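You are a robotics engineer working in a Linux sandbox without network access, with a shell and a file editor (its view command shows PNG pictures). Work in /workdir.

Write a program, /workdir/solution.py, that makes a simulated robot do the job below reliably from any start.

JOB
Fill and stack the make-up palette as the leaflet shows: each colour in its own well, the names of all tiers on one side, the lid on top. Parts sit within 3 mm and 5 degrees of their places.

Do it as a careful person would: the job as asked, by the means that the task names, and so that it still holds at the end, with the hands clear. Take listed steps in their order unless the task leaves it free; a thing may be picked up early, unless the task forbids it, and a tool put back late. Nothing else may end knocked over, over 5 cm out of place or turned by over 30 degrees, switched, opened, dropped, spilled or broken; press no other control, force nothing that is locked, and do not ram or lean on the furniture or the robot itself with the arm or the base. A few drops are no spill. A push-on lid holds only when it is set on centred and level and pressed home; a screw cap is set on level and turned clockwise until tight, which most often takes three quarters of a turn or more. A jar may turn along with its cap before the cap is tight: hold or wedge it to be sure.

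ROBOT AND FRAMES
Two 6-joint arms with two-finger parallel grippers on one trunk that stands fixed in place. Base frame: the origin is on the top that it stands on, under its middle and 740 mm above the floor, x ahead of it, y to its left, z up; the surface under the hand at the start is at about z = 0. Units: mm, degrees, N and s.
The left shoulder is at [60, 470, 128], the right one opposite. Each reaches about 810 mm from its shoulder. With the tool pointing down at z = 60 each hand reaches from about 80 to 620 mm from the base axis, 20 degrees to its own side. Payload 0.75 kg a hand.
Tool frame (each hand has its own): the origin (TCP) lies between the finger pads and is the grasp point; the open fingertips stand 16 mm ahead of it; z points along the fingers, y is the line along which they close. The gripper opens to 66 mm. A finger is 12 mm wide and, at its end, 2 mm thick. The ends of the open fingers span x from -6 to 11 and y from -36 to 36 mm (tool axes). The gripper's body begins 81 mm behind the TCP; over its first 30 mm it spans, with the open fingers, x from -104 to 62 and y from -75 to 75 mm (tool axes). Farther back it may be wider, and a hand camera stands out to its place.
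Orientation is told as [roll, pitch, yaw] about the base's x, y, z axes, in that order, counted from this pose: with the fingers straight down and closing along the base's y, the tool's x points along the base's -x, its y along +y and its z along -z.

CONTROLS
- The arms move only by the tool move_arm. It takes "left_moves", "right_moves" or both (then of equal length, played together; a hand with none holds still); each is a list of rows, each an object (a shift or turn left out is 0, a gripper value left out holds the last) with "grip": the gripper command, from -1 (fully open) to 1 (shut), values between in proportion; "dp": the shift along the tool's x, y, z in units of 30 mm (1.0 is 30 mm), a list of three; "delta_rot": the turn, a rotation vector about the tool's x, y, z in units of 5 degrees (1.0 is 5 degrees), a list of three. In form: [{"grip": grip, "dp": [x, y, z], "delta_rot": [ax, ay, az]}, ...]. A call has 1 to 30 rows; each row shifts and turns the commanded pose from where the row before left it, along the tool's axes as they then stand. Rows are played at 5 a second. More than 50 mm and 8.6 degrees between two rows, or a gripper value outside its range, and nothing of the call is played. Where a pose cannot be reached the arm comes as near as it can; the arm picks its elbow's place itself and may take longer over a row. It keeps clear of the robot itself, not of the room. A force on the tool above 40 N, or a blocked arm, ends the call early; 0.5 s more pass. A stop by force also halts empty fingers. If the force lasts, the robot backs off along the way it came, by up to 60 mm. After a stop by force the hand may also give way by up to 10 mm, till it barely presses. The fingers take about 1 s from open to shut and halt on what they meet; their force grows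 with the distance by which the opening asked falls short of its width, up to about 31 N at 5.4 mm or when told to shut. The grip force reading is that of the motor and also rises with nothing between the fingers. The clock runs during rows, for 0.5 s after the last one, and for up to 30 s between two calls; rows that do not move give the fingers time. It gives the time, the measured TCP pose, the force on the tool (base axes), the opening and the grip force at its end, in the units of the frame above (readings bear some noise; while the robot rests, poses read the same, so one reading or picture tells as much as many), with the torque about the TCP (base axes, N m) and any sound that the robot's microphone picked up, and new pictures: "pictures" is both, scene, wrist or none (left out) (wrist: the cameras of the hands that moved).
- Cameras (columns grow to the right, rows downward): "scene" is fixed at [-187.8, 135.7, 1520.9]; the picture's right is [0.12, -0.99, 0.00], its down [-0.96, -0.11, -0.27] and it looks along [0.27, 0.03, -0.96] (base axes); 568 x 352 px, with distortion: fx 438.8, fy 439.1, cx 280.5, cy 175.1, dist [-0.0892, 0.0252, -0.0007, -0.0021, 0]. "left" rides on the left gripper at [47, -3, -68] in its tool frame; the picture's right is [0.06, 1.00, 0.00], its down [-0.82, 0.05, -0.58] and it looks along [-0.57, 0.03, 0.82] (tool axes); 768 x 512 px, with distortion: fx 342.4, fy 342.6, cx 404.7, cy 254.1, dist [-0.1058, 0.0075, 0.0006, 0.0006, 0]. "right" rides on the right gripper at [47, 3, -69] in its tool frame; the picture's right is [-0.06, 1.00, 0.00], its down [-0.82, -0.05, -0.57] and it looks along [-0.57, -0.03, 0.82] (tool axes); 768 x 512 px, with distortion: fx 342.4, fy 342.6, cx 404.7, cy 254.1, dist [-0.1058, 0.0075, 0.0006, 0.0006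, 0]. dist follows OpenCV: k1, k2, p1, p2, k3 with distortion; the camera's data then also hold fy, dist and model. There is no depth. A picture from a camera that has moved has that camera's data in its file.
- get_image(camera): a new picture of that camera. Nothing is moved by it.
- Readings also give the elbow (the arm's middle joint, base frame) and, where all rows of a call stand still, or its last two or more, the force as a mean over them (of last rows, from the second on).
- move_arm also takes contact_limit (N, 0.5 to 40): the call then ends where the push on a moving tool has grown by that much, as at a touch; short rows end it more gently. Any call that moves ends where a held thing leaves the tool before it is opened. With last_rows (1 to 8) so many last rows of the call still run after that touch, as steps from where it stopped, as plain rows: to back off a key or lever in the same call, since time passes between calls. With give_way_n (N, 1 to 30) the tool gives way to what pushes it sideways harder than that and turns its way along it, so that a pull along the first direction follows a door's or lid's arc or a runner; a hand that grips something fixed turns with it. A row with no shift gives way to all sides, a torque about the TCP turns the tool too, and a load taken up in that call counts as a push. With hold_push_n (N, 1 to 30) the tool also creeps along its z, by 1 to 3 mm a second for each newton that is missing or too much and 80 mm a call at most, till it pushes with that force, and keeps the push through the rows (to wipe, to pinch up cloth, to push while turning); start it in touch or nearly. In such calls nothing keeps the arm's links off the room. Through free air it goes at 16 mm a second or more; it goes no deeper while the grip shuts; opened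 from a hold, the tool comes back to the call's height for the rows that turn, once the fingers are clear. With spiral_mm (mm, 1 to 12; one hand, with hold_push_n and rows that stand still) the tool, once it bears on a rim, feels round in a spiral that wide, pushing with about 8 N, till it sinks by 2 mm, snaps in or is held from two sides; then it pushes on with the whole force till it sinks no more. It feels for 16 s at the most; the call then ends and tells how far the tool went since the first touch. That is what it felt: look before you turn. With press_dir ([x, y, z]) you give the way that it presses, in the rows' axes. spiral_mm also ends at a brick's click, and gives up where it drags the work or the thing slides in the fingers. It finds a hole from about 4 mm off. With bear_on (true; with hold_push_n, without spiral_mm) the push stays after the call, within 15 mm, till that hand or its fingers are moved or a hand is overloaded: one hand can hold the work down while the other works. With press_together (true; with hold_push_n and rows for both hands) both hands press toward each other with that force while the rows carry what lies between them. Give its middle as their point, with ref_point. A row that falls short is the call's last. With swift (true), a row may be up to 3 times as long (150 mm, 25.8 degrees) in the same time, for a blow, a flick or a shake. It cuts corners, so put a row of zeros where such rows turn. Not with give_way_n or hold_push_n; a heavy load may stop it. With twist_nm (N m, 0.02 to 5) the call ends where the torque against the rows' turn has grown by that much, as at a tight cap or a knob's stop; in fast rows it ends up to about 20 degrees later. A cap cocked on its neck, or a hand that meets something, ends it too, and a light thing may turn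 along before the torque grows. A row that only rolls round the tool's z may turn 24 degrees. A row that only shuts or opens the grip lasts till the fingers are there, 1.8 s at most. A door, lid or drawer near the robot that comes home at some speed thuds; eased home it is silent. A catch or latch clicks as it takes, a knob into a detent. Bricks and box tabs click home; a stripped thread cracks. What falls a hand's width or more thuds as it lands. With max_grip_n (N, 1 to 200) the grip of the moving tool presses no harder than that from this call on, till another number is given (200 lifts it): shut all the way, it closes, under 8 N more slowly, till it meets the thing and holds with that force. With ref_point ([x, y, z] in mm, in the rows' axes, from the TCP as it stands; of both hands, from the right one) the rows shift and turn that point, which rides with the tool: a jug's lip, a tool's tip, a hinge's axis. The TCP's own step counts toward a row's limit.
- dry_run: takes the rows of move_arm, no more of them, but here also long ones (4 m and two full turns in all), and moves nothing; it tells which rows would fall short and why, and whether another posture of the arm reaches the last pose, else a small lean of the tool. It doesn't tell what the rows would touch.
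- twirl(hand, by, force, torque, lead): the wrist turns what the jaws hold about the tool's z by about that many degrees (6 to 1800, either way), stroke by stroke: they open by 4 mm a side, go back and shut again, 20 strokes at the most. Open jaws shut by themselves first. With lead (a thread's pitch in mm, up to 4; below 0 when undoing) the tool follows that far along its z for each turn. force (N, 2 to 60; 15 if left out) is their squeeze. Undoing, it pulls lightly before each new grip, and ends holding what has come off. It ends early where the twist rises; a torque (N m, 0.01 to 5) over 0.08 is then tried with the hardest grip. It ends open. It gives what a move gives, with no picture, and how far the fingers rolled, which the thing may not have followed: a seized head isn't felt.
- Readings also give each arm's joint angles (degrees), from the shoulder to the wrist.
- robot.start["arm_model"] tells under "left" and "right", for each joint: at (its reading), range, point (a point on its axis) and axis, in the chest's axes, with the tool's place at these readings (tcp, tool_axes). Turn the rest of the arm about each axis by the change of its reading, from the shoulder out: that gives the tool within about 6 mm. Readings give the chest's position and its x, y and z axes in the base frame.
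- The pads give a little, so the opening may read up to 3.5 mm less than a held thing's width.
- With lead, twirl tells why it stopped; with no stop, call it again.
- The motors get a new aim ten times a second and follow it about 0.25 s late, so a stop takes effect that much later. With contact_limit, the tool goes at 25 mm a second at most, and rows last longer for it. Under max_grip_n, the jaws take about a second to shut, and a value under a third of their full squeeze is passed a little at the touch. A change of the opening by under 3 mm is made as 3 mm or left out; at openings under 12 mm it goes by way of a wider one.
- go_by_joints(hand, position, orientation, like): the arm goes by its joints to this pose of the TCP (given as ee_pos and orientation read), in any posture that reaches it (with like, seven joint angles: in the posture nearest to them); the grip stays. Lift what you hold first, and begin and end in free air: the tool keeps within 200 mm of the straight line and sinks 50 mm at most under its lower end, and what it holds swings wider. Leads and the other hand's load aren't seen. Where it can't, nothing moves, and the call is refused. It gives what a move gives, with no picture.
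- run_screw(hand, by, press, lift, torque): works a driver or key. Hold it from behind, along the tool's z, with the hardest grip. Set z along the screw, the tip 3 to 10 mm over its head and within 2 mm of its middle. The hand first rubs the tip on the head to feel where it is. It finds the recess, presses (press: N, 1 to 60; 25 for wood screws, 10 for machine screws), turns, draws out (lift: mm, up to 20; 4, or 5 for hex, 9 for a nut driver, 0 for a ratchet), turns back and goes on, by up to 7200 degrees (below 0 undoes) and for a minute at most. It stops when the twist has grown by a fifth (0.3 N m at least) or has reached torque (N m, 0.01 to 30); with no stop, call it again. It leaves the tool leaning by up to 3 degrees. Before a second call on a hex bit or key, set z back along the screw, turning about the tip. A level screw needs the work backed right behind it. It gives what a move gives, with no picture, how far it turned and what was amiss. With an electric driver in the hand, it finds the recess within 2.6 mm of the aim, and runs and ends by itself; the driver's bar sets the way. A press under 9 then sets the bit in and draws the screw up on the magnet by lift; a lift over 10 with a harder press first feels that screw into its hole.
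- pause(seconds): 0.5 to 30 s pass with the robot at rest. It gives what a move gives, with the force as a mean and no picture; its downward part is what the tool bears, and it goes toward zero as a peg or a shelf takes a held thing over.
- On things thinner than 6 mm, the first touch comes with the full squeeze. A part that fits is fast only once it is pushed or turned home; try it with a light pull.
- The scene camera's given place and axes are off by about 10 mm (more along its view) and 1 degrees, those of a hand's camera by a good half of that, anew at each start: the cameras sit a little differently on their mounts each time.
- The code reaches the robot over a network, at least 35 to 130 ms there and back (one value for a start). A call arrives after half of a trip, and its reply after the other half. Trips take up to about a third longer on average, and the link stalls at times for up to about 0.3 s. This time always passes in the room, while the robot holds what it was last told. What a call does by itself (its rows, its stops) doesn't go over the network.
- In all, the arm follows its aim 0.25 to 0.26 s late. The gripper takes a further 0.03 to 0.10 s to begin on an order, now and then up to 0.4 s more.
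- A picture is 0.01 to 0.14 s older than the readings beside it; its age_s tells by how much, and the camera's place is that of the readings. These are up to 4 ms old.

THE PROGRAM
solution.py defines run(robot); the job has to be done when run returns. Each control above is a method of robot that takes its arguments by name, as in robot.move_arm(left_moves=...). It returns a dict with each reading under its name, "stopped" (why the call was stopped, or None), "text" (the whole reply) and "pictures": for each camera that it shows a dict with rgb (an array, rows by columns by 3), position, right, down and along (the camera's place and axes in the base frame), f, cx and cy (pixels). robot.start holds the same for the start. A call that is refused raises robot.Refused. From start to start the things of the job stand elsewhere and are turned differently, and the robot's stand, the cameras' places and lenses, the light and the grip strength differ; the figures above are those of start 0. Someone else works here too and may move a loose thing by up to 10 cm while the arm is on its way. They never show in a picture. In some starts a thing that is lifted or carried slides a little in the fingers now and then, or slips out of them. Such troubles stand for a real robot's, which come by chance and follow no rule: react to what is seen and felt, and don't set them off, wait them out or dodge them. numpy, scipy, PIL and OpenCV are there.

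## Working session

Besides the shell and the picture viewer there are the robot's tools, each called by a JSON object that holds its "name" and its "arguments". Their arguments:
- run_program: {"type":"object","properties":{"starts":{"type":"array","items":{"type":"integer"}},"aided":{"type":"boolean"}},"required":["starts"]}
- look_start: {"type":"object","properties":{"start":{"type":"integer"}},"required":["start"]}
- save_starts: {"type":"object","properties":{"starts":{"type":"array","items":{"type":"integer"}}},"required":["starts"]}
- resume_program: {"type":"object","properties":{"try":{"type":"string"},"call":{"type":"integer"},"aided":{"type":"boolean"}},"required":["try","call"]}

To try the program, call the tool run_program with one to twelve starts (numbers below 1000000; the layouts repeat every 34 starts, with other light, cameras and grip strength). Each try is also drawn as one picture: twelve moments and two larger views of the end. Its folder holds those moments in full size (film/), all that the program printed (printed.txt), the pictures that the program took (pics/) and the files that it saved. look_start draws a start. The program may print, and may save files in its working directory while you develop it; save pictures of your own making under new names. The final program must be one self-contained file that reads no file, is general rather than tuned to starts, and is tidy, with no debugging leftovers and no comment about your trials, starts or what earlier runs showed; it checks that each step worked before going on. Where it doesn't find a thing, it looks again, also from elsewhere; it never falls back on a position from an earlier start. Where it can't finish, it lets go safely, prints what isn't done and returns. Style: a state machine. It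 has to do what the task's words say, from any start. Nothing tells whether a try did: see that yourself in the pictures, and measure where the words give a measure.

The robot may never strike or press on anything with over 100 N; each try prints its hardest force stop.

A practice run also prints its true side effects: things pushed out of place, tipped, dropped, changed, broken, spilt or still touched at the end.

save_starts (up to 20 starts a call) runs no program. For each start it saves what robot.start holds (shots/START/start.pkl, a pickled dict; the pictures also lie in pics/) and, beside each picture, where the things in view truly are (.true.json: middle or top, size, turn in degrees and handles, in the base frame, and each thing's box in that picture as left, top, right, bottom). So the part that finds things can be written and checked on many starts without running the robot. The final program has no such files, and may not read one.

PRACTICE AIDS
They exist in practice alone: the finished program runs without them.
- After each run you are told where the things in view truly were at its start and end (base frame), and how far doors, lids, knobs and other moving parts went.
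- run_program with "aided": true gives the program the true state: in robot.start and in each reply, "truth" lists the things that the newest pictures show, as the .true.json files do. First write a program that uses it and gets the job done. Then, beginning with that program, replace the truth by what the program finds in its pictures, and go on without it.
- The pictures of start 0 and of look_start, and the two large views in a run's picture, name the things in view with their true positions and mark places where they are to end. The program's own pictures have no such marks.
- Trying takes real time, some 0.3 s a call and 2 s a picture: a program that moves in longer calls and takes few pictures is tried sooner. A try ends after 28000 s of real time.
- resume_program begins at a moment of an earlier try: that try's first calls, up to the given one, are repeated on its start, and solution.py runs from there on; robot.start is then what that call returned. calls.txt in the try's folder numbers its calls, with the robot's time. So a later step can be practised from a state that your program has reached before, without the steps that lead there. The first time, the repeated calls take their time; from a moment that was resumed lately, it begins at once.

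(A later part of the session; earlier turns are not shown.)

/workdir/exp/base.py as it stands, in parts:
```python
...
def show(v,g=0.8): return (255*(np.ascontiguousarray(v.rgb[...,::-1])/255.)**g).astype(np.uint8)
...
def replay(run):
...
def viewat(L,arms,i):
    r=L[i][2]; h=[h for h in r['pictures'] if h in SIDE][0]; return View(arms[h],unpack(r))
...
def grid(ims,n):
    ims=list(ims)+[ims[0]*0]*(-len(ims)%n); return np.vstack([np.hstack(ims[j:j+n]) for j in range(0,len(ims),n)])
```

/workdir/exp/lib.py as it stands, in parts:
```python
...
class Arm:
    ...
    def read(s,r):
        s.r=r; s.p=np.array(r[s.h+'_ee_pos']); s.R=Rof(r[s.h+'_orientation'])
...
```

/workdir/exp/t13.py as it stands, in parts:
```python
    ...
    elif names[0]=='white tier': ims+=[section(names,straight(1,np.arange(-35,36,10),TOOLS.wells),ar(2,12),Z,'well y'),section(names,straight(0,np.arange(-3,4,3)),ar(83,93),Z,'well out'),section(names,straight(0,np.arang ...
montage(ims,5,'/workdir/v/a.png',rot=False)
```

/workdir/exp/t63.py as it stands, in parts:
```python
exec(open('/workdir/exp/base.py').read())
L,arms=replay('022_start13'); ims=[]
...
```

```bash
cd /workdir; cat src/f_find.py src/h_arm.py; cat exp/base.py
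```

```text
# ----------------------------------------------------------------------------------- finding parts

LEGIBLE = 0.035                                 # lettering that is surely a name


def plain_patches(view):
    """The small plain patches of a picture: the pixels of their borders, and their colours."""
    slope = view.slopes()
    for limit in (0.1, 0.16, 0.28, 0.5):
        plain = cv2.morphologyEx(np.uint8((slope < limit) & (view.free > 0)), cv2.MORPH_OPEN, np.ones((3, 3)))
        count, labels, boxes, _ = cv2.connectedComponentsWithStats(plain, connectivity=4)
        for label in range(1, count):
            left, top, wide, high, area = boxes[label]
            if 60 < area < 40000:
                window = np.s_[max(top - 4, 0):top + high + 4, max(left - 4, 0):left + wide + 4]
                patch = np.uint8(labels[window] == label)
                grown = cv2.dilate(patch, cv2.getStructuringElement(cv2.MORPH_ELLIPSE, (5, 5)))
                border = max(cv2.findContours(grown, cv2.RETR_EXTERNAL, cv2.CHAIN_APPROX_NONE)[0], key=len)[:, 0]
                border = border + np.array([window[1].start, window[0].start], float)
                if view.shows(border).mean() > 0.9:
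                    yield border, np.median(view.rgb[window][patch > 0], 0)


def pan_within(view, border):
    """The shape of a pan whose top has this border in the picture, and its pose; or two Nones."""
    eye, height = view.camera[:3, 3], ROUND.size[2]
    points = view.on_plane(border, height)
    if length(points - eye).max() > min(560.0, 3.0 * eye[2]):
        return None, None
    flat = np.float32(points[:, :2])
    middle, (long, short), yaw = cv2.minAreaRect(flat)
    if long < short:
        long, short, yaw = short, long, yaw + 90
    fill = cv2.contourArea(flat) / max(long * short, 1.0)
    if long < 1.25 * short and 0.72 < fill < 0.87:
        shape = ROUND
    elif 1.35 * short < long < 2.0 * short and fill > 0.85:
        shape = BLUSH
    else:
        return None, None
    top = eye + (np.r_[middle, height] - eye) * shape.face[0] / long
    return shape, level(*top - [0, 0, height], yaw)


@dataclass
class Pan:
    """A pan in a picture; gaps tells how unlike each part's colour it is."""
    view: View
    shape: Shape
    pose: np.ndarray
    gaps: dict

    def names(self):
        """What it may be, the likeliest first."""
        names = sorted((name for name in PALETTE if shape_of(name) is self.shape), key=self.gaps.get)
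        return [name for name in names if self.gaps[name] < min(1.4, self.gaps[names[0]] + 0.35)]

    def on_table(self):
        """Its pose, moved along the line of sight till it lies on the table."""
        height = self.shape.size[2]
        top = self.view.on_plane(self.view.project(carry(self.pose, [0, 0, height])), height)
        return level(*top[:2], 0, yaw_of(self.pose))

    def among_wood(self):
        around = carry(self.on_table(), self.shape.outline(16.0))
        return self.view.is_wood(self.view.colours(around)).sum() >= 0.3 * len(around)


def gaps_of(view, rgb):
    return {name: float(view.gap(rgb, colour)) for name, (_, colour) in PALETTE.items()}


def pans_in(view, highest=0.0):
    """The pans in a picture that lie no higher than highest, as their size tells."""
    eye, pans = view.camera[:3, 3], []
    for border, rgb in plain_patches(view):
        shape, pose = pan_within(view, border)
        if shape and -0.3 * eye[2] < pose[2, 3] < highest + 0.2 * eye[2]:
            pan = Pan(view, shape, pose, gaps_of(view, rgb))
            if pan.names() and all(apart(other.on_table(), pan.on_table()) > 8 for other in pans):
                pan.pose, share = fit_face([view], shape, pose, 2.5, (3, 3, 10, 3, 3, 5))
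                if share > 0.75:
                    pans.append(pan)
    return pans


def lettering(view, pose):
    """How strong the fine pattern is where a tier would have its name; 0 if that is out of sight."""
    along, up = np.meshgrid(np.arange(-24, 24, 0.5), np.arange(5.5, 11, 1.0))
    pixels = view.project(carry(pose, np.stack([along, np.full_like(along, -BASE.size[1] / 2), up], -1)))
    grey = np.log(sample(view.rgb, pixels).mean(2) + 20)
    return np.median((np.abs(grey - cv2.blur(grey, (13, 1))) * view.shows(pixels)).mean(0))


class Map:
    """What several pictures show on a level plane, cell by cell."""

    CELL = 3.0

    def __init__(self, views, z, low=(-90.0, -640.0), high=(780.0, 780.0)):
        self.low = np.array(low)
        xs, ys = (np.arange(a, b, self.CELL) for a, b in zip(low, high))
        self.points = np.stack(np.broadcast_arrays(xs[None], ys[:, None], z), -1)
        self.layers = []
        for view in views:
            slant = (view.camera[2, 3] - z) / length(self.points - view.camera[:3, 3])
            near = slant > 0.35
            pixels = view.project(self.points[near])
            shown = view.shows(pixels)
            near[near] = shown
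            self.layers.append((view, near, slant[near] ** 2, sample(view.rgb, pixels[shown])))

    def votes(self, test):
        """From -1 where no picture passes the test to 1 where all do; 0 where none shows the cell."""
        votes, weights = np.zeros((2, *self.points.shape[:2]), np.float32)
        for view, cells, weight, rgb in self.layers:
            votes[cells] += np.where(test(view, rgb), weight, -weight)
            weights[cells] += weight
        return votes / (weights + 0.02)

    def coloured(self, colour):
        return self.votes(lambda view, rgb: (view.gap(rgb, colour) < 1.3) & ~view.is_wood(rgb))

    def places(self, name, count):
        """The best few places for a slab or an applicator: (score, x, y, yaw)."""
        own, wood = self.coloured(PALETTE[name][1]), self.votes(View.is_wood)
        if shape_of(name) is APPLICATOR:
            return self._match([(own, (0, 0), (20, 4.6), 0.3), (self.coloured(SPONGE), (28, 99), (38, 4.6), 0.4),
                                (own, (42, 9), (48, 15), -0.15), (wood, (42, 9), (48, 15), 0.15)], 51, 5.0, count)
        return self._match([(own, (0, 0), (99, 26), 0.5),
                            (own, (103, 30), (112, 39), -0.25), (wood, (103, 30), (112, 39), 0.25)], 120, 3.0, count)

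    def _match(self, frames, reach, step, count):
        """frames are votes, the inner and outer half sizes of the area in which they count, and a weight."""
        grid = np.meshgrid(*[np.arange(-reach, reach + 1, self.CELL)] * 2)
        best, yaws = np.full((2, *self.points.shape[:2]), -1.0)
        for yaw in np.arange(0, 180, step):
            along, across = np.abs(np.einsum("ij,jkl->ikl", rot(2, -yaw)[:2, :2], grid))
            score = 0
            for votes, inner, outer, weight in frames:
                kernel = np.float32((along < outer[0]) & (across < outer[1]) & ~((along < inner[0]) & (across < inner[1])))
                score = score + cv2.filter2D(votes, -1, kernel * weight / kernel.sum(), borderType=cv2.BORDER_CONSTANT)
            yaws[score > best] = yaw
            best = np.maximum(best, score)
        found = []
        for _ in range(count):
            cell = np.unravel_index(best.argmax(), best.shape)
            found.append((best[cell], *self.points[cell][:2], yaws[cell]))
            best[length(self.points - self.points[cell]) < reach / 3] = -1
        return found

# -------------------------------------------------------------------------------------------- arms

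JOINT_RANGE = np.array([(-165, 165), (-95, 68), (17, 168), (-120, 120), (14, 123), (-168, 168)], float)


class Blocked(Exception):
    """A move ended early."""


def in_range(joints):
    """The least distance of any joint from the end of its range."""
    return min((joints - JOINT_RANGE[:, 0]).min(), (JOINT_RANGE[:, 1] - joints).min())


def lead(joints, pull):
    """By how much the commands have to lead the soft joints; pull is 1 to move one forward, -1 backward."""
    reach = carry(rot(1, joints[1]) @ shift(*UPPER_ARM) @ rot(1, joints[2]), [0, 0, FOREARM])[0]
    sag = np.array([0.0, 0.22 - 0.00335 * reach, -0.3, 0.0, -0.04, 0.0])
    return sag + pull * np.array([0.18, 0.22 + 0.00205 * reach, 0.48, 0.2, 0.29, 0.22])


def berths(hand):
    """The arm's foot and the pole, each with the distance at which a tier can be turned beside it."""
    return (shoulder(hand)[:2], 225.0), (np.zeros(2), 175.0)


def between(hand, start, end):
    """Tool poses from start to end. The wrist goes straight, but round the arm's foot and the pole."""
    def heading(points):
        return np.degrees(np.arctan2(*(points - shoulder(hand)[:2]).T[::-1]))

    def describe(pose):
        yaw, pitch, roll = Rotation.from_matrix((pose @ POINTING_DOWN)[:3, :3]).as_euler("ZYX", degrees=True)
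        wrist = carry(pose, [0, 0, -HAND])[:2]
        return np.r_[wrist, pose[2, 3], wrap(yaw - heading(wrist)), pitch, roll]

    dense = np.linspace(describe(start), describe(end), 201)
    yaws, pitches = np.radians([dense[:, 3] + heading(dense[:, :2]), dense[:, 4]])
    to_tool = -HAND * np.transpose(np.sin(pitches) * [np.cos(yaws), np.sin(yaws)])
    for offset in (0, to_tool):
        for centre, radius in berths(hand):
            out = dense[:, :2] + offset - centre
            least = np.linspace(*np.minimum(length(out[[0, -1]]), radius), len(out))
            dense[:, :2] += out * np.maximum(least / length(out) - 1, 0)[:, None]
    dense[:, 3] += np.unwrap(heading(dense[:, :2]), period=360)
    change = np.diff(dense, axis=0)
    effort = np.r_[0, np.cumsum(np.maximum(length(change[:, :3]) / 40, length(change[:, 3:]) / 7.5) + 1e-9)]
    marks = np.linspace(0, effort[-1], int(np.ceil(effort[-1])) + 1)[1:]
    poses = [tool_pose(row[:3], *row[3:]) for row in np.transpose([np.interp(marks, effort, c) for c in dense.T])]
    return [shift(*HAND * pose[:2, 2]) @ pose for pose in poses]


class Arm(Build):
    """One arm. Its methods take true tool poses; aim is the pose last commanded, as the robot reads it."""

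    EASE = (0.55, 0.25, 0.1, 0.03, 0.0)         # what is left of a move's last step after each of its rows

    def __init__(self, robot, hand):
        super().__init__(hand, robot.start)
        self.robot, self.reply = robot, robot.start
        self.aim, self.view = read_tool(self.reply, hand), None
        self.trim = np.zeros((2, 6))            # the sag and the friction that the joints have lately had beyond the usual

    @property
    def joints(self):
        return inverse(self.hand, read_tool(self.reply, self.hand))

    @property
    def tool(self):
        return self.true_pose(self.joints)

    @property
    def opening(self):
        return self.reply[self.hand + "_width"]

    def _command(self, joints, pull=0.0):
        return joints + lead(joints, pull) + self.trim[0] + pull * self.trim[1]

    def anchor(self):
        """Makes the commanded pose known again by commanding the arm to stay where it is."""
        aim = forward(self.hand, self._command(self.joints))
        angles = Rotation.from_matrix((aim @ POINTING_DOWN)[:3, :3]).as_euler("xyz", degrees=True)
        with suppress(self.robot.Refused):
            self.reply = self.robot.go_by_joints(hand=self.hand, position=aim[:3, 3].tolist(), orientation=angles.tolist(),
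                                                 like=self.reply[self.hand + "_joint angles"])
            self.aim = aim

    def _play(self, rows, picture=False, **options):
        for first in range(0, len(rows), 30):
            last = first + 30 >= len(rows)
            self.reply = self.robot.move_arm(**{self.hand + "_moves": rows[first:first + 30]}, **options,
                                             pictures="wrist" if picture and last else "none")
            if self.reply["stopped"]:
                self.aim = read_tool(self.reply, self.hand)
                raise Blocked(self.reply["stopped"])
        if picture:
            self.view = View(self, self.reply)
        return self.view

    def _rows_to(self, command):
        """Rows that take the commanded pose to these joints."""
        start = inverse(self.hand, self.aim)
        change = inv(self.aim) @ forward(self.hand, command)
        count = int(max(length(change[:3, 3]) / 48, length(turn_of(change)) / 8.3)) + 1
        rows = []
        for joints in np.linspace(start, command, count + 1)[1:]:
            change, self.aim = inv(self.aim) @ forward(self.hand, joints), forward(self.hand, joints)
            rows.append({"dp": (change[:3, 3] / 30).tolist(), "delta_rot": (turn_of(change) / 5).tolist()})
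        return rows

    def go(self, *poses, picture=False, opening=None, **options):
        """Moves through the poses, leading each joint by its friction, and eases to rest. Gives the latest View."""
        path = [self.joints] + [self.joints_for(pose) for start, end in zip((self.tool, *poses), poses)
                                for pose in between(self.hand, start, end)]
        path[-1:] = [path[-1] + rest * (path[-2] - path[-1]) for rest in self.EASE]
        rows, pull = [], np.zeros(6)
        for before, joints in zip(path, path[1:]):
            pull = np.clip(pull + 8 * (joints - before), -1, 1)
            rows += self._rows_to(self._command(joints, pull))
        if opening is not None:
            rows[0]["grip"] = 1 - 2 * opening / FULL_OPENING
        view = self._play(rows + [{}] * 2, picture, **options)
        if not options:
            miss = np.clip(path[-1] - self.joints, -0.6, 0.6) * (np.abs(pull) == 1)
            self.trim += 0.16 * np.array([miss, miss * pull])
        return view

    def grip(self, opening, force=200, picture=False):
        """Takes the strain off the joints, so that the hand stays put, and moves the fingers."""
        rows = self._rows_to(self._command(self.joints)) + [{"grip": 1 - 2 * opening / FULL_OPENING}, {}]
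        return self._play(rows, picture, max_grip_n=force)

    def rise(self, *heights, **options):
        """Goes straight up, through these heights above where it is."""
        return self.go(*(shift(z=height) @ self.tool for height in heights), **options)
import sys,time,glob; sys.path.insert(0,'/workdir')
from common import load,truth,pickle,montage,bgr,json
for f in sorted(glob.glob('/workdir/src/[a-y]_*.py')): exec(compile(open(f).read(),f,'exec'))
np.set_printoptions(precision=2,suppress=True,linewidth=200)
def tname(n): return n.replace(' eyeshadow','').replace('palette base','base').replace('palette ','').replace('blush pan','blush')
def tpose(t): return level(t['centre'][0],t['centre'][1],t['foot_top_z'][0],t['yaw'])
class FakeArm:
    def __init__(s,h,start):
        s.hand=h; s.offsets=np.zeros(6); s.mount=inv(read_tool(start,h))@read_camera(start['pictures'][h]); s.mount[:3,3]=47,-3*SIDE[h],-68
import __main__
for _n in ("View","Build"): setattr(__main__,_n,globals()[_n])
def show(v,g=0.8): return (255*(np.ascontiguousarray(v.rgb[...,::-1])/255.)**g).astype(np.uint8)
def calviews(k):
    V=pickle.load(open(f'/workdir/v/cal{k}.pkl','rb'))
    for v in V: v.rgb=v.rgb.astype(np.float32); v.tint=v.tint.astype(np.float32); v.update()
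    return V
def readlog(run):
    f=open(glob.glob(f'/workdir/runs/{run}*/log.pk')[0],'rb'); L=[]
    while True:
        try: L.append(pickle.load(f))
        except EOFError: return L
def unpack(r):
    r=dict(r)
    if r.get('pictures'): r['pictures']={c:dict(p,rgb=cv2.imdecode(p['rgb'],1)) for c,p in r['pictures'].items()}
    return r
import os
def surveyed(s,run='015',redo=False):
    L=readlog(f'{run}_start{s}'+'/'*0) if False else [x for x in _log(f'/workdir/runs/{run}_start{s}/log.pk')]
    class R: start=unpack(L[0][2])
    arms={h:Arm(R,h) for h in SIDE}; views=[]; T=dict(truth(s%34)); T={tname(n):t for n,t in T.items()}
    for n,k,r in L[1:]:
        for t in r.get('truth',[]): T[tname(t['name'])]=t
        for h in r.get('pictures') or (): 
            if h in SIDE: views.append(View(arms[h],unpack(r)))
    f=f'/workdir/v/err{s}.pkl'
    if os.path.exists(f) and not redo:
        for h,e in pickle.load(open(f,'rb')).items(): arms[h].adopt(e)
        for v in views: v.update()
    else:
        fingers=[]
        for a in arms.values():
            V=[v for v in views if v.arm is a]; F=max((FingerOutline(v) for v in V[:4]),key=lambda f:f.quality); e=a.errors; e[6:12]=F.change; a.adopt(e); fingers.append(F)
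        for v in views: v.update()
        e=calibrate(list(arms.values()),fingers,views)
        for (h,a),F in zip(arms.items(),fingers): print(s,h,len(e[h]),np.percentile(e[h],[50,90,100]),'F',F.quality.round(2),np.sqrt((F.misfit(a.errors[6:12])**2).mean()).round(2),a.errors)
        pickle.dump({h:a.errors for h,a in arms.items()},open(f,'wb'))
    return arms,views,T
def _log(p):
    f=open(p,'rb')
    while True:
        try: yield pickle.load(f)
        except EOFError: return
STARTS=[3,6,7,8,10,11,12,13]
def top(views,T,z,hx,hy,s=4):
    X,Y=np.meshgrid(np.arange(-hx,hx,1/s),np.arange(hy,-hy,-1/s)); P=carry(T,np.stack([X,Y,X*0+z],-1))
    return [(sample(v.rgb,v.project(P))[...,::-1]*(0.3+0.7*v.shows(v.project(P))[...,None])).astype(np.uint8) for v in views]
def log(*a): print(*a)
def replay(run):
    L=list(_log(f'/workdir/runs/{run}/log.pk'))
    class R: start=unpack(L[0][2])
    arms={h:Arm(R,h) for h in SIDE}
    f=f'/workdir/v/err_{run}.pkl'
    if os.path.exists(f):
        for h,e in pickle.load(open(f,'rb')).items(): arms[h].adopt(e)
    else:
        views=[]
        for n,k,r in L[1:]:
            views+=[View(arms[h],unpack(r)) for h in (r.get('pictures') or ()) if h in SIDE]
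            if len(views)==32: break
        calibrate(list(arms.values()),views)
        pickle.dump({h:a.errors for h,a in arms.items()},open(f,'wb'))
    return L,arms
def viewat(L,arms,i):
    r=L[i][2]; h=[h for h in r['pictures'] if h in SIDE][0]; return View(arms[h],unpack(r))
def truthat(L,i): return {tname(t['name']):t for t in L[i][2].get('truth',[])}
def crop(v,centre,half=70,scale=3,g=0.8,marks=()):
    c=v.project(np.array(centre,float)); M=np.float32([[scale,0,half*scale-c[0]*scale],[0,scale,half*scale-c[1]*scale]])
    im=cv2.warpAffine(show(v,g),M,(2*half*scale,)*2,flags=cv2.INTER_CUBIC)
    for P,col in marks:
        for q in v.project(P): cv2.circle(im,tuple(np.int32(np.round(M@np.r_[q,1]))),1,col,-1)
    return im
def grid(ims,n):
    ims=list(ims)+[ims[0]*0]*(-len(ims)%n); return np.vstack([np.hstack(ims[j:j+n]) for j in range(0,len(ims),n)])
```

```bash
cd /workdir; cat src/e_edges.py src/d_view.py; cat exp/devtail.py; ls runs | tail -20
```

```text
# ------------------------------------------------------------------------------------------- edges

def image_normals(view, points, tangents):
    pixels = view.project(points)
    along = view.project(points + 0.1 * tangents) - pixels
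    return pixels, along[:, ::-1] * [-1, 1] / np.maximum(length(along), 1e-9)[:, None]


def edge_profiles(view, pixels, normals, reach):
    """The colour gradient across edges: offsets in pixels, gradients, and where they are in sight."""
    offsets = np.arange(-reach - 0.5, reach + 0.6, 0.5)
    line = pixels[:, None] + offsets[:, None] * normals[:, None]
    sideways = normals[:, None, ::-1] * [-1, 1]
    colours = sum(sample(view.rgb, line + k * sideways) for k in (-1.5, 0, 1.5)) / 3
    gradients = (colours[:, 2:] - colours[:, :-2]) / np.sqrt(colours.mean((1, 2), keepdims=True) + 20)
    return offsets[1:-1], gradients, view.shows(line[:, 1:-1])


def peaks_of(offsets, strength):
    """Marks the local maxima of profiles and gives their places between the samples."""
    before, here, after = strength[:, :-2], strength[:, 1:-1], strength[:, 2:]
    places = offsets[1:-1] + 0.25 * (after - before) / np.maximum(2 * here - before - after, 1e-6)
    return np.where((here > before) & (here >= after), here, 0.0), places


def fit_face(views, shape, pose, reach, spread, turn=0):
    """Fits the border of a pan's top, within reach; spread is the doubt in the six ways of nudge, turned by turn.

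    The first edge from the inside, by hue or by brightness too, is the colour's or else the metal rim's.
    Gives the pose and the share of the whole border that was found where the pose has it."""
    a, b = np.array(shape.face) / 2
    points, outward = ring(a, b, b if shape is ROUND else 1.0, 0, step=2.0)
    top, total = pose @ shift(z=shape.size[2]), len(points) * len(views)
    tangents = np.cross([0, 0, 1], outward) @ top[:3, :3].T

    def moved(x):
        return top @ rot(2, turn) @ nudge(x) @ rot(2, -turn)

    def fitted(brightness, rim):
        found = []
        for view, pixels, normals, offsets, gradients, shown in profiles:
            strength, places = peaks_of(offsets, length(gradients - (1 - brightness) * gradients.mean(2, keepdims=True)))
            strength *= shown[:, 1:-1]
            clear = strength > np.maximum(0.15, 0.35 * strength.max(1, keepdims=True))
            edges = pixels + places[np.arange(len(points)), clear.argmax(1)][:, None] * normals
            good = clear.any(1) & view.shows(pixels)
            found.append((view, (points + rim * outward)[good], edges[good], normals[good]))

        def misfit(x):
            return np.concatenate([((view.project(carry(moved(x), border)) - edges) * normals).sum(1) / 0.5
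                                   for view, border, edges, normals in found])

        x = solve(misfit, change, spread, width=1.5)
        errors = misfit(x)
        cost = np.log1p((errors / 1.5) ** 2).sum() + total - len(errors) + ((x / spread) ** 2).sum()
        return cost, x, (np.abs(errors) < 2).sum() / total

    change = np.zeros(6)
    for window in (reach, reach / 2 + 0.5, 1.5):
        profiles = []
        for view in views:
            scale = view.focal[0] / length(top[:3, 3] - view.camera[:3, 3])
            pixels, normals = image_normals(view, carry(moved(change), points), tangents)
            profiles.append((view, pixels, normals, *edge_profiles(view, pixels, normals, np.ceil(window * scale + 1.5))))
        fits = [fitted(brightness, rim) for brightness in (1.0, 0.15) for rim in (0.0, shape.size[1] / 2 - b)]
        _, change, share = min(fits, key=lambda fit: fit[0])
    return moved(change) @ shift(z=-shape.size[2]), share


def slab_edges(shape, eye, filled):
    """The edges of a tier or the lid that can be seen from eye: points and outward normals."""
    def seen(edge, least=-9.0, most=9.0):
        points, normals = edge
        lean = ((eye - points) * normals).sum(1) / (eye[2] - points[:, 2])
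        return [array[(least < lean) & (lean < most)] for array in edge]

    (a, b), top = np.array(shape.face) / 2, shape.size[2]
    ledge = ring(shape.size[0] / 2, shape.size[1] / 2, 3.0, SHOULDER)
    edges = [seen(ledge, least=-0.85 if shape.wells else -9.0),
             seen(ring(shape.size[0] / 2, shape.size[1] / 2, 3.0, 0.3, step=6.0), least=0.15)]
    if shape.wells:
        edges += [seen(ring(a, b, 2.0, SHOULDER), least=0.3), seen(ring(a, b, 2.0, top - CHAMFER), least=-1.0),
                  ring(a - CHAMFER, b - CHAMFER, 2.0, top, step=6.0)]
    for centre in set(shape.wells) - set(filled):
        edges += [seen(ring(*shape.well, top - CHAMFER, centre), most=1.0),
                  seen(ring(*shape.well, SHOULDER + 0.3, centre), most=-0.3),
                  ring(*np.array(shape.well) + CHAMFER, top, centre, step=6.0)]
    return [np.vstack(arrays) for arrays in zip(*edges)]


def applicator_edges(eye):
    """The outline of an applicator's handle and of its two tips as seen from eye."""
    def outline(a, b, radius, centre=0.0):
        points, normals = ring(a, b, radius, middle, centre, step=1.5)
        lean = ((eye - points) * normals).sum(1, keepdims=True) / (eye[2] - middle)
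        rounding = radius * ((normals - lean * [0, 0, 1]) / np.hypot(1, lean) - normals)
        points = points + rounding - np.sign(lean) * [0, 0, middle - 0.2 - radius]
        clear = (lean[:, 0] < 0) | (np.abs(normals[:, 0]) < 0.3) | (normals[:, 0] * centre > 0)
        clear &= np.abs(points[:, 0]) > 27 if centre * eye[0] < 0 else True
        return points[clear], normals[clear]

    a, b, middle = np.array(APPLICATOR.size) / 2
    edges = [outline(*np.array(APPLICATOR.face) / 2, 2.0)] + [outline(8.7, b, 3.2, side * (a - 8.7)) for side in (-1, 1)]
    return [np.vstack(arrays) for arrays in zip(*edges)]


def edges_in_sight(view, shape, pose, filled, screens):
    """The edges of a part that a picture shows: points and outward normals.

    filled are the wells in use, and screens are the shapes and poses of parts in front."""
    eye = carry(inv(pose), view.camera[:3, 3])
    points, outward = applicator_edges(eye) if shape is APPLICATOR else slab_edges(shape, eye, filled)
    shown = view.shows(view.project(carry(pose, points)), screens)
    return points[shown], outward[shown]


def best_step(slopes, offsets, profiles, window, ways):
    """The two shifts and the turn, within a window, that lay the edges on the strongest gradients."""
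    grid = np.linspace(-window, window, 2 * int(np.ceil(window / 0.5)) + 1)
    steps = np.array(list(itertools.product(grid, grid, 0.7 * grid))) @ np.eye(6)[ways]
    smooth = cv2.GaussianBlur(profiles, (7, 1), 1.2)
    places = np.clip(np.rint((steps @ slopes.T - offsets[0]) * 2), 0, len(offsets) - 1).astype(int)
    return steps[smooth[np.arange(len(slopes)), places].sum(1).argmax()]


def fit_edges(views, shape, pose, reach, spread, filled=(), screens=(), ways=(0, 1, 5)):
    """Fits a tier, the lid or an applicator to the edges in pictures, as fit_face does a pan; it searches three ways.

    Gives the pose and the share that was found of the edges in sight, or less if crosswise ones are missing."""
    change, spread = np.zeros(6), np.array(spread, float)
    for window in (reach, 1.0):
        slopes, profiles, crosswise = [], [], []
        now = pose @ nudge(change)
        for view in views:
            points, outward = edges_in_sight(view, shape, now, filled, screens)
            pixels, normals = image_normals(view, carry(now, points), np.cross([0, 0, 1], outward) @ now[:3, :3].T)
            slopes.append(np.transpose([((view.project(carry(now @ nudge(d), points)) - pixels) * normals).sum(1) * 10
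                                        for d in np.eye(6) / 10]))
            offsets, gradients, shown = edge_profiles(view, pixels, normals, np.ceil(window * 6))
            profiles.append(np.sqrt(np.minimum(length(gradients), 2.0) * shown + 0.03))
            crosswise.extend(np.abs(outward[:, 0]) > 0.7)
        slopes, profiles = np.vstack(slopes), np.vstack(profiles).astype(np.float32)
        if len(slopes) < 30:
            return pose, 0.0
        few = slice(None, None, len(slopes) // 400 + 1)
        step = best_step(slopes[few], offsets, profiles[few], window, list(ways))
        strength, places = peaks_of(offsets, profiles)
        weight = np.maximum(strength - 0.35, 0)
        for blur in (1.5, 1.0, 0.8, 0.7, 0.7, 0.7):
            gaps = places - (slopes @ step)[:, None]
            pull = weight * np.exp(-0.5 * (gaps / blur) ** 2)
            trust = pull.sum(1) / (pull.sum(1) + 0.15)
            gap = (pull * gaps).sum(1) / (pull.sum(1) + 1e-9)
            information = (slopes.T * trust) @ slopes / 4 + np.diag(spread ** -2)
            step += np.linalg.solve(information, slopes.T @ (trust * gap) / 4 - (change + step) / spread ** 2)
        change += step
    return pose @ nudge(change), min(trust.mean(), (trust[crosswise].sum() + 20 * trust.mean()) / (sum(crosswise) + 20))


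def looks_shifted(before, view, shape, held):
    """Whether the part between the fingers looks shifted against an earlier picture of it."""
    area = np.zeros(view.free.shape, np.uint8)
    top = view.project(carry(view.tool @ held, shape.outline(0.3, shape.size[2])))
    rows, columns = np.nonzero(cv2.fillConvexPoly(area, cv2.convexHull(np.int32(top)), 1) * view.free)
    old, new = np.sqrt(before.slopes()[rows, columns]), np.sqrt(view.slopes())
    likeness = {down: np.corrcoef(old, new[(rows + down) % len(new), columns])[0, 1] for down in range(-12, 13)}
    return likeness[0] < max(0.45, max(likeness.values()) - 0.1)


def fit_held(view, shape, held, turn):
    """Fits a part between the fingers, where it can only slide along the pads and swing about the closing line.

    Gives its pose in the tool's frame and how well that is borne out. A slide has to show plainly to count."""
    fits = []
    for reach, slack in ((1.5, 0.04), (5.0, 4.0)):
        spread = np.array([slack, 0.2, slack, 0.3, 1.5 * slack, 0.3])
        if shape in PANS:
            fits.append(fit_face([view], shape, view.tool @ held, reach, spread, turn))
        else:
            fits.append(fit_edges([view], shape, view.tool @ held, reach, spread, ways=(0, 2, 4)))
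    pose, share = fits[int(fits[1][1] > fits[0][1] + 0.1)]
    return inv(view.tool) @ pose, share

# ---------------------------------------------------------------------------------------- pictures

# The outline of the +y finger as the hand's camera sees it, with the gripper shut (tool frame).
FINGER_EDGE = np.array([[18.1, 22.3, -32.1], [8.7, 0.25, 16.6], [-1.3, -0.15, 15.65], [-18.75, 4.75, -32.1]])
TO_TINT = np.float32([[1 / 3, 1, 0], [1 / 3, -1, 1], [1 / 3, 0, -1]])
CLIPPED = 249


def sample(image, pixels):
    """An image's values at pixels of any array shape."""
    count = pixels.size // 2
    flat = np.zeros((count // 256 + 1, 256, 2), np.float32)
    flat.reshape(-1, 2)[:count] = np.clip(pixels.reshape(-1, 2), -50, 2000)
    values = cv2.remap(image, flat, None, cv2.INTER_LINEAR).reshape((-1,) + image.shape[2:])
    return values[:count].reshape(pixels.shape[:-1] + image.shape[2:])


def wood_in(rgb):
    """The logarithms of the table's red, green and blue in a picture."""
    logs = np.log(rgb + 4)
    tint, clipped = logs @ TO_TINT, rgb.max(2) > CLIPPED
    wood = np.all((tint > (4.2, -0.1, 0.22)) & (tint < (5.6, 0.4, 0.6)), 2) & (clipped | (tint[..., 1] > 0.08))
    if np.mean(wood & ~clipped) < 0.02:
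        return np.float32([5.3, 5.08, 4.72])
    return np.median((logs - logs[..., 2:])[wood & ~clipped], 0) + np.median(logs[wood, 2])


class View:
    """A picture of a hand's camera, with the joints as they were read."""

    def __init__(self, arm, reply):
        picture = reply["pictures"][arm.hand]
        self.arm, self.opening = arm, reply[arm.hand + "_width"]
        self.joints = inverse(arm.hand, read_tool(reply, arm.hand))
        self.focal = np.array([picture["f"], picture["fy"]])
        self.centre, self.bend = np.array([picture["cx"], picture["cy"]]), np.array(picture["dist"])
        self.rgb = cv2.GaussianBlur(picture["rgb"].astype(np.float32), (0, 0), 0.7)
        self.wood = wood_in(self.rgb[::4, ::4])
        self.update()

    def update(self):
        """Takes over the arm's present calibration."""
        self.tool = self.arm.true_pose(self.joints)
        self.camera = self.tool @ self.arm.mount
        self.free = self._beside_fingers()

    def moved_to(self, tool):
        """A stand-in that tells what would be in sight from another pose of the tool."""
        view = copy(self)
        view.tool, view.camera = tool, tool @ self.arm.mount
        return view

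    def pixels(self, seen):
        """Where points given in the camera's frame lie in the picture."""
        x = seen[..., :2] / np.maximum(seen[..., 2:], 1.0)
        r2 = np.minimum((x * x).sum(-1, keepdims=True), 3.5)
        k1, k2, p1, p2 = self.bend[:4]
        skew = 2 * x * (x @ [p2, p1])[..., None] + r2 * [p2, p1]
        return (x * (1 + k1 * r2 + k2 * r2 * r2) + skew) * self.focal + self.centre

    def project(self, points):
        return self.pixels(carry(inv(self.camera), points))

    def rays(self, pixels):
        """The directions of pixels in the camera's frame."""
        rays = np.ones(np.shape(pixels)[:-1] + (3,))
        rays[..., :2] = (pixels - self.centre) / self.focal
        for _ in range(12):
            rays[..., :2] += 1.2 * (pixels - self.pixels(rays)) / self.focal
        return rays

    def on_plane(self, pixels, z):
        rays = self.rays(pixels) @ self.camera[:3, :3].T
        return self.camera[:3, 3] + rays * (z - self.camera[2, 3]) / np.minimum(rays[..., 2:], -0.05)

    def shows(self, pixels, screens=()):
        """Which pixels are hidden neither by the gripper nor by screens, the shapes and poses of parts."""
        free = self.free.copy() if screens else self.free
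        for shape, pose in screens:
            corners = self.project(carry(pose, np.vstack([shape.outline(1.0), shape.outline(1.0, shape.size[2] + 0.5)])))
            cv2.fillConvexPoly(free, cv2.convexHull(np.int32(corners)), 0)
        return sample(free, pixels) > 0.99

    def slopes(self):
        """How steeply the colour changes at each pixel."""
        root = np.sqrt(self.rgb + 8)
        return np.sqrt((cv2.Sobel(root, -1, 1, 0) ** 2 + cv2.Sobel(root, -1, 0, 1) ** 2).sum(2)) / 8

    def colours(self, points, screens=()):
        """The colours of those points that are in sight."""
        pixels = self.project(points)
        return sample(self.rgb, pixels[self.shows(pixels, screens)])

    def tint(self, rgb, expected):
        """Colours relative to the table; clipped channels are filled in as the expected tint would have them."""
        logs, like = np.log(rgb + 4) - self.wood, np.float32(expected) @ np.linalg.inv(TO_TINT)
        clipped = rgb > CLIPPED
        light = np.maximum((logs - like).max(-1), np.where(clipped.all(-1), 0, -9))
        return np.where(clipped, like + light[..., None], logs) @ TO_TINT

    def gap(self, rgb, colour):
        """How unlike a part's colour these are; 1 is about as far as light and shade take them."""
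        shade, glare = np.float32(colour).reshape(-1, 3)[[0, -1]]
        leeway = np.float32([0.4, 0.08, 0.11]) + np.float32([0, 0.17, 0.17]) * np.abs(shade + glare) / 2
        gap, span = (self.tint(rgb, glare) - shade) / leeway, (glare - shade) / leeway
        return length(gap - np.clip(gap @ span / (span @ span + 1e-6), 0, 1)[..., None] * span)

    def is_wood(self, rgb):
        return np.all(np.abs(self.tint(rgb, (0, 0, 0)) - (-0.12, 0.015, 0.01)) < (0.53, 0.075, 0.13), -1) & (rgb[..., 2] < CLIPPED)

    def finger_edges(self):
        return [(FINGER_EDGE + [0, self.opening / 2, 0]) * [1, side, 1] for side in (-1, 1)]

    def _beside_fingers(self):
        """1 where the picture shows the room, 0 where it shows the gripper."""
        free = np.ones(self.rgb.shape[:2], np.float32)
        for side, (root, tip, heel, foot) in zip((-1, 1), self.finger_edges()):
            hump = np.array([28.5, side * (self.opening / 2 + 14), -41.0])
            corners = [hump + [0, side * 30, 0], hump, root, tip, heel, foot + 0.5 * (foot - heel)]
            line = np.concatenate([np.linspace(a, b, 6) for a, b in zip(corners, corners[1:])])
            line = self.pixels(carry(inv(self.arm.mount), line))
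            rim = self.centre[0] + side * 600
            outline = np.int32(np.round([[rim, line[0, 1]], *line, [line[-1, 0], 900], [rim, 900]]))
            cv2.fillPoly(free, [outline], 0)
            cv2.polylines(free, [outline], True, 0, 7)
        free[:2], free[-2:], free[:, :2], free[:, -2:] = 0, 0, 0, 0
        return free

# ===== development harness =====
import pickle as _pickle, sys as _sys, time as _time, traceback as _tb
class _Rec:
    def __init__(s,robot):
        s._r=robot; s.start=robot.start; s.Refused=robot.Refused; s.f=open('log.pk','wb'); s.n=0; s.put('start',{},robot.start)
    def put(s,name,k,r):
        d=dict(r); s.last=r
        if d.get('pictures'): d['pictures']={c:dict(p,rgb=cv2.imencode('.png',p['rgb'])[1]) for c,p in d['pictures'].items()}
        _pickle.dump((name,k,d),s.f); s.f.flush()
    def __getattr__(s,name):
        def call(**k):
            try: r=getattr(s._r,name)(**k)
            except s.Refused as e: s.put(name,k,{'refused':str(e)}); s.n+=1; print('  REFUSED',name,e); raise
            s.n+=1; s.put(name,k,r)
            if r.get('stopped'): print('  STOPPED',s.n,r['stopped'])
            return r
        return call
def _tname(n): return n.replace(' eyeshadow','').replace('palette base','base').replace('palette ','').replace('blush pan','blush')
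def _truth(r): return {_tname(t['name']):t for t in r.get('truth',[])}
def log(*a): print(*a)
def _true(job):
    T=[(_tname(t['name']),t) for t in REC.last.get('truth',[])]; n=job.name
    if not T: return ''
    tier=place_of(n)[0]; tp=lambda t: level(*t['centre'][:2],t['foot_top_z'][0],t['yaw'])
    own=[t for k,t in T if k==n or ('applicator' in k and 'applicator' in n) or ('lid' in k and n=='lid')]; under=[t for k,t in T if k==tier]
    if not own or not under: return 'TRUE?'
    d,t=min(((inv(tp(under[0])@place_of(n)[1])@tp(t),t) for t in own),key=lambda e:length(e[0][:3,3])); return f'TRUE {d[:3,3].round(1)} yaw {yaw_of(d):.0f} tilt {t["tilt"]}'
_run=run
def run(robot):
    np.set_printoptions(precision=2,suppress=True,linewidth=200)
    old=_sys.stdout; _sys.stdout=open('out.txt','w',buffering=1); t0=_time.time(); rec=_Rec(robot); globals()['REC']=rec
    try: _run(rec)
    except Exception: _tb.print_exc(file=_sys.stdout); print(_tb.format_exc()[-600:],file=old)
    _sys.stdout=old; print('calls',rec.n,'real',round(_time.time()-t0)); print(open('out.txt').read()[-200:])
020_start3
020_start6
021_start3
021_start6
022_start13
022_start14
022_start3
022_start8
023_start15
023_start16
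023_start17
023_start18
023_start19
023_start20
024_start17
024_start21
024_start22
024_start23
024_start24
024_start25
```

```bash
cd /workdir; grep -n "ALIGN white" -A8 runs/024_start23/out.txt | head -40; cat > exp/t1.py <<'E'
exec(open('/workdir/exp/base.py').read())
L,arms=replay('024_start23')
ims=[]
for i in range(268,280):
    if L[i][2].get('pictures'):
        v=viewat(L,arms,i); im=cv2.resize(show(v),None,fx=0.6,fy=0.6); cv2.putText(im,str(i),(5,20),0,0.7,(0,0,255),2); ims.append(im)
cv2.imwrite('/workdir/v/a.png',grid(ims[:6],3))
E
timeout 500 python3 exp/t1.py
```

```text
362:ALIGN white tier [call 271]
363-  stands [41.7 27.3 28.9 40.2 14.9  inf  inf 20.2  inf  inf  inf  inf]
364-  sight teal tier [336.11  50.12  32.  ] 102.6 moved [0.   0.   0.17] tilt 0.0 q 0.0 False
365-  sight teal tier [336.11  50.12  32.  ] 102.6 moved [0.   0.   0.17] tilt 0.0 q 0.0 False
366-  sight teal tier [336.11  50.12  32.  ] 102.6 moved [0.   0.   0.17] tilt 0.0 q 0.0 False
367-white tier: the teal tier is not where it was
368-PUT_BACK white tier [call 274]
369-LIFT white tier [call 275]
370-LOWER white tier [call 277]
--
389:ALIGN white tier [call 291]
390-  stands [41.7 27.3 29.1 40.2 14.9  inf  inf 20.2  inf  inf  inf  inf]
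391-  sight teal tier [336.77  50.14  32.  ] 102.8 moved [ 0. -0.  0.] tilt 0.0 q 0.0 False
392-  sight teal tier [336.77  50.14  32.  ] 102.8 moved [ 0. -0.  0.] tilt 0.0 q 0.0 False
393-  sight teal tier [336.77  50.14  32.  ] 102.8 moved [ 0. -0.  0.] tilt 0.0 q 0.0 False
394-white tier: the teal tier is not where it was
395-PUT_BACK white tier [call 294]
396-LIFT white tier [call 295]
397-LOWER white tier [call 297]
--
416:ALIGN white tier [call 311]
417-  stands [41.7 21.  43.8 40.1 13.4  inf  inf 20.2  inf  inf  inf  inf]
418-  sight teal tier [337.03  50.32  32.  ] 102.7 moved [-0.   -0.   -0.01] tilt 0.0 q 0.0 False
419-  sight teal tier [337.03  50.32  32.  ] 102.7 moved [-0.   -0.   -0.01] tilt 0.0 q 0.0 False
420-  sight teal tier [337.03  50.32  32.  ] 102.7 moved [-0.   -0.   -0.01] tilt 0.0 q 0.0 False
421-white tier: the teal tier is not where it was
422-PUT_BACK white tier [call 314]
423-LIFT white tier [call 315]
424-LOWER white tier [call 317]
--
443:ALIGN white tier [call 331]
444-  stands [41.7 27.3 44.  40.2 13.4  inf  inf 20.2  inf  inf  inf  inf]
445-  sight teal tier [336.72  50.96  32.  ] 102.7 moved [ 0.   -0.   -0.08] tilt 0.0 q 0.0 False
446-  sight teal tier [336.72  50.96  32.  ] 102.7 moved [ 0.   -0.   -0.08] tilt 0.0 q 0.0 False
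447-  sight teal tier [336.72  50.96  32.  ] 102.7 moved [ 0.   -0.   -0.08] tilt 0.0 q 0.0 False
448-white tier: the teal tier is not where it was
449-PUT_BACK white tier [call 334]
450-LIFT white tier [call 335]
451-LOWER white tier [call 337]
--
```

View /workdir/v/a.png

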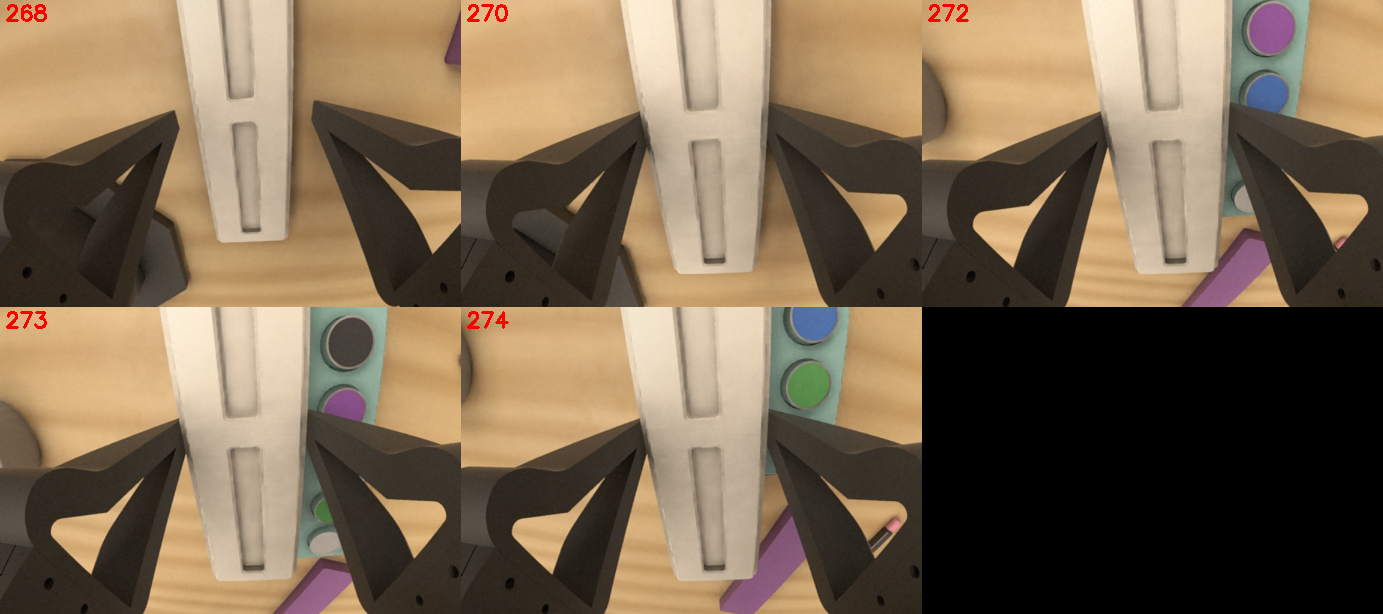

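```bash
cd /workdir; for r in 024_start17 024_start21 024_start22 023_start15 023_start16 023_start18 023_start19 023_start20 024_start25 024_start24; do echo == $r; grep -n -B6 "did not get it" runs/$r/out.txt | cut -c1-200 | head -16; done
```

```text
== 024_start17
63-APPROACH orange blush [call 71]
64-  sight orange blush [510.98 284.1   -0.46] 109.8 moved [-0.11 -0.28 -0.46] tilt 0.0 q 1.0 True
65-GRASP orange blush [call 73]
66-  sight orange blush [510.88 284.25  -0.39] 109.8 moved [0.18 0.05 0.08] tilt 0.0 q 1.0 True
67-  at grasp [-0.03 -0.56  0.44]
68-  gripped 0.0 [ 0.28  0.   -0.45] [-0.13 -0.07 -0.15] q 0.0 tips 5.7
69:orange blush: the fingers did not get it
== 024_start21
241-  plan left turn 255 -255 pitch -20 cost 5.8 spot False
242-APPROACH silver pan [call 180]
243-  sight silver pan [447.8  -49.95   0.54] 57.8 moved [ 0.25 -0.25  0.54] tilt 0.0 q 1.0 True
244-GRASP silver pan [call 181]
245-  sight silver pan [447.82 -49.54   0.74] 57.0 moved [0.34 0.22 0.2 ] tilt 0.0 q 1.0 True
246-  at grasp [ 1.44 -1.72  6.16]
247:silver pan: the fingers did not get it
== 024_start22
347-APPROACH black pan [call 267]
348-  sight black pan [ 82.17 -96.86  -0.12] 146.6 moved [ 0.1   0.06 -0.12] tilt 0.0 q 1.0 True
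349-GRASP black pan [call 268]
350-  sight black pan [ 82.63 -96.93   0.02] 146.6 moved [-0.42 -0.19  0.14] tilt 0.0 q 1.0 True
351-  at grasp [ 0.79 -0.33  0.93]
352-  gripped 0.0 [ 1.79  5.13 -6.13] [-0.22 -0.34 -0.1 ] q 0.5 tips 11.3
353:black pan: the fingers did not get it
== 023_start15
== 023_start16
== 023_start18
== 023_start19
== 023_start20
== 024_start25
== 024_start24
```

```bash
cd /workdir; sed -n 69,82p runs/024_start17/out.txt | cut -c1-180; echo; sed -n 247,260p runs/024_start21/out.txt | cut -c1-180;echo;  sed -n 353,368p runs/024_start22/out.txt | cut -c1-180; cat > exp/t1.py <<'E'
exec(open('/workdir/exp/base.py').read())
ims=[]
for run,a,b in (('024_start17',73,80),('024_start21',181,190),('024_start22',268,276)):
    L,arms=replay(run); n=0
    for i in range(a,b):
        if L[i][2].get('pictures') and n<3:
            n+=1; v=viewat(L,arms,i); im=cv2.resize(show(v),None,fx=0.6,fy=0.6); cv2.putText(im,run+' '+str(i),(5,20),0,0.7,(0,0,255),2); ims.append(im)
    ims+= [ims[0]*0]*(3-n)
cv2.imwrite('/workdir/v/a.png',grid(ims,3))
E
timeout 500 python3 exp/t1.py
```

```text
orange blush: the fingers did not get it
CHOOSE orange blush [call 78]
PREPARE orange blush [call 79]
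  plan left turn 180 -180 pitch -10 cost 2.0 spot False
APPROACH orange blush [call 79]
  sight orange blush [510.88 284.25   0.  ] 109.8 moved [0.   0.   0.39] tilt 0.0 q 0.0 False
orange blush: the orange blush is not where it was
CHOOSE orange blush [call 81]
SEARCH orange blush [call 81]
  found orange blush [479.09 360.35   0.  ] 109.7
CHOOSE orange blush [call 85]
PREPARE orange blush [call 86]
  plan left turn 0 0 pitch 0 cost 0.0 spot False
APPROACH orange blush [call 86]

silver pan: the fingers did not get it
CHOOSE silver pan [call 187]
PREPARE silver pan [call 188]
  plan right turn 210 -210 pitch 0 cost 6.4 spot [120.   0.]
APPROACH silver pan [call 188]
  sight silver pan [447.79 -49.84   0.43] 51.1 moved [-0.26 -0.15 -0.31] tilt 0.0 q 1.0 True
GRASP silver pan [call 190]
  sight silver pan [447.41 -49.59   0.58] 51.8 moved [-0.02  0.45  0.15] tilt 0.0 q 1.0 True
  at grasp [ 0.6  -0.85 -0.38]
  gripped 26.1 [0.36 0.23 0.54] [-0.22  0.21 -0.09] q 0.61 tips 4.7
INSPECT silver pan [call 193]
LIFT silver pan [call 193]
LOWER silver pan [call 195]
  at 11 miss 0.65 [ 0.5  -0.23 12.76]

black pan: the fingers did not get it
CHOOSE black pan [call 273]
PREPARE black pan [call 274]
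  plan left turn 150 -150 pitch 0 cost 0.4 spot False
APPROACH black pan [call 274]
  sight black pan [  79.96 -102.62   -0.44] 151.2 moved [-0.9   6.22 -0.47] tilt 0.0 q 1.0 True
GRASP black pan [call 275]
  sight black pan [  79.84 -102.67   -0.02] 146.6 moved [0.07 0.11 0.42] tilt 0.0 q 1.0 True
  at grasp [ 0.38 -0.35 -1.25]
  gripped 25.9 [ 0.59 -0.43  2.38] [ 0.02  0.29 -0.03] q 0.72 tips 2.9
INSPECT black pan [call 279]
LIFT black pan [call 279]
ALIGN black pan [call 280]
  stands [ 3.1  3.9  3.9  3.9  3.6  3.7  3.7 28.4 28.4  5.3 25.7 25.7]
  sight teal tier [259.42 171.28  32.04] 13.0 moved [ 0.02 -0.24 -0.13] tilt 0.0 q 0.75 True
LOWER black pan [call 281]
  calibration [(array([0.33, 0.64]), np.float64(0.99), array([-0.31, -0.5 ,  0.16,  1.39,  0.04,  3.04,  3.02, -3.81, -6.25, -0.15,  0.28,  0.56,  0.83, -1.5 , -0.83,  0.09,  0.25])), (array([0.26, 0.51]), np.float64(0.99), array([ 1.23, -0.02, -0.23, -3.26, -0.66,  0.68,  8.8 , -4.07, -9.51, -0.3 ,  0.41, -0.36, -0.96,  1.42, -0.58, -0.03,  0.23]))]
  calibration [(array([0.27, 0.54]), np.float64(0.99), array([-0.47,  0.03, -0.07,  0.95, -0.6 , -1.  , -0.9 ,  2.93, -7.1 , -0.33, -0.51, -0.25,  0.07, -1.38, -0.37, -0.  , -0.06])), (array([0.22, 0.5 ]), np.float64(0.99), array([ 0.66, -0.21,  0.5 , -2.78, -0.63, -1.87,  2.65,  3.75, -3.64, -0.22,  0.15, -0.27, -0.22,  1.44,  0.68,  0.01,  0.07]))]
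```

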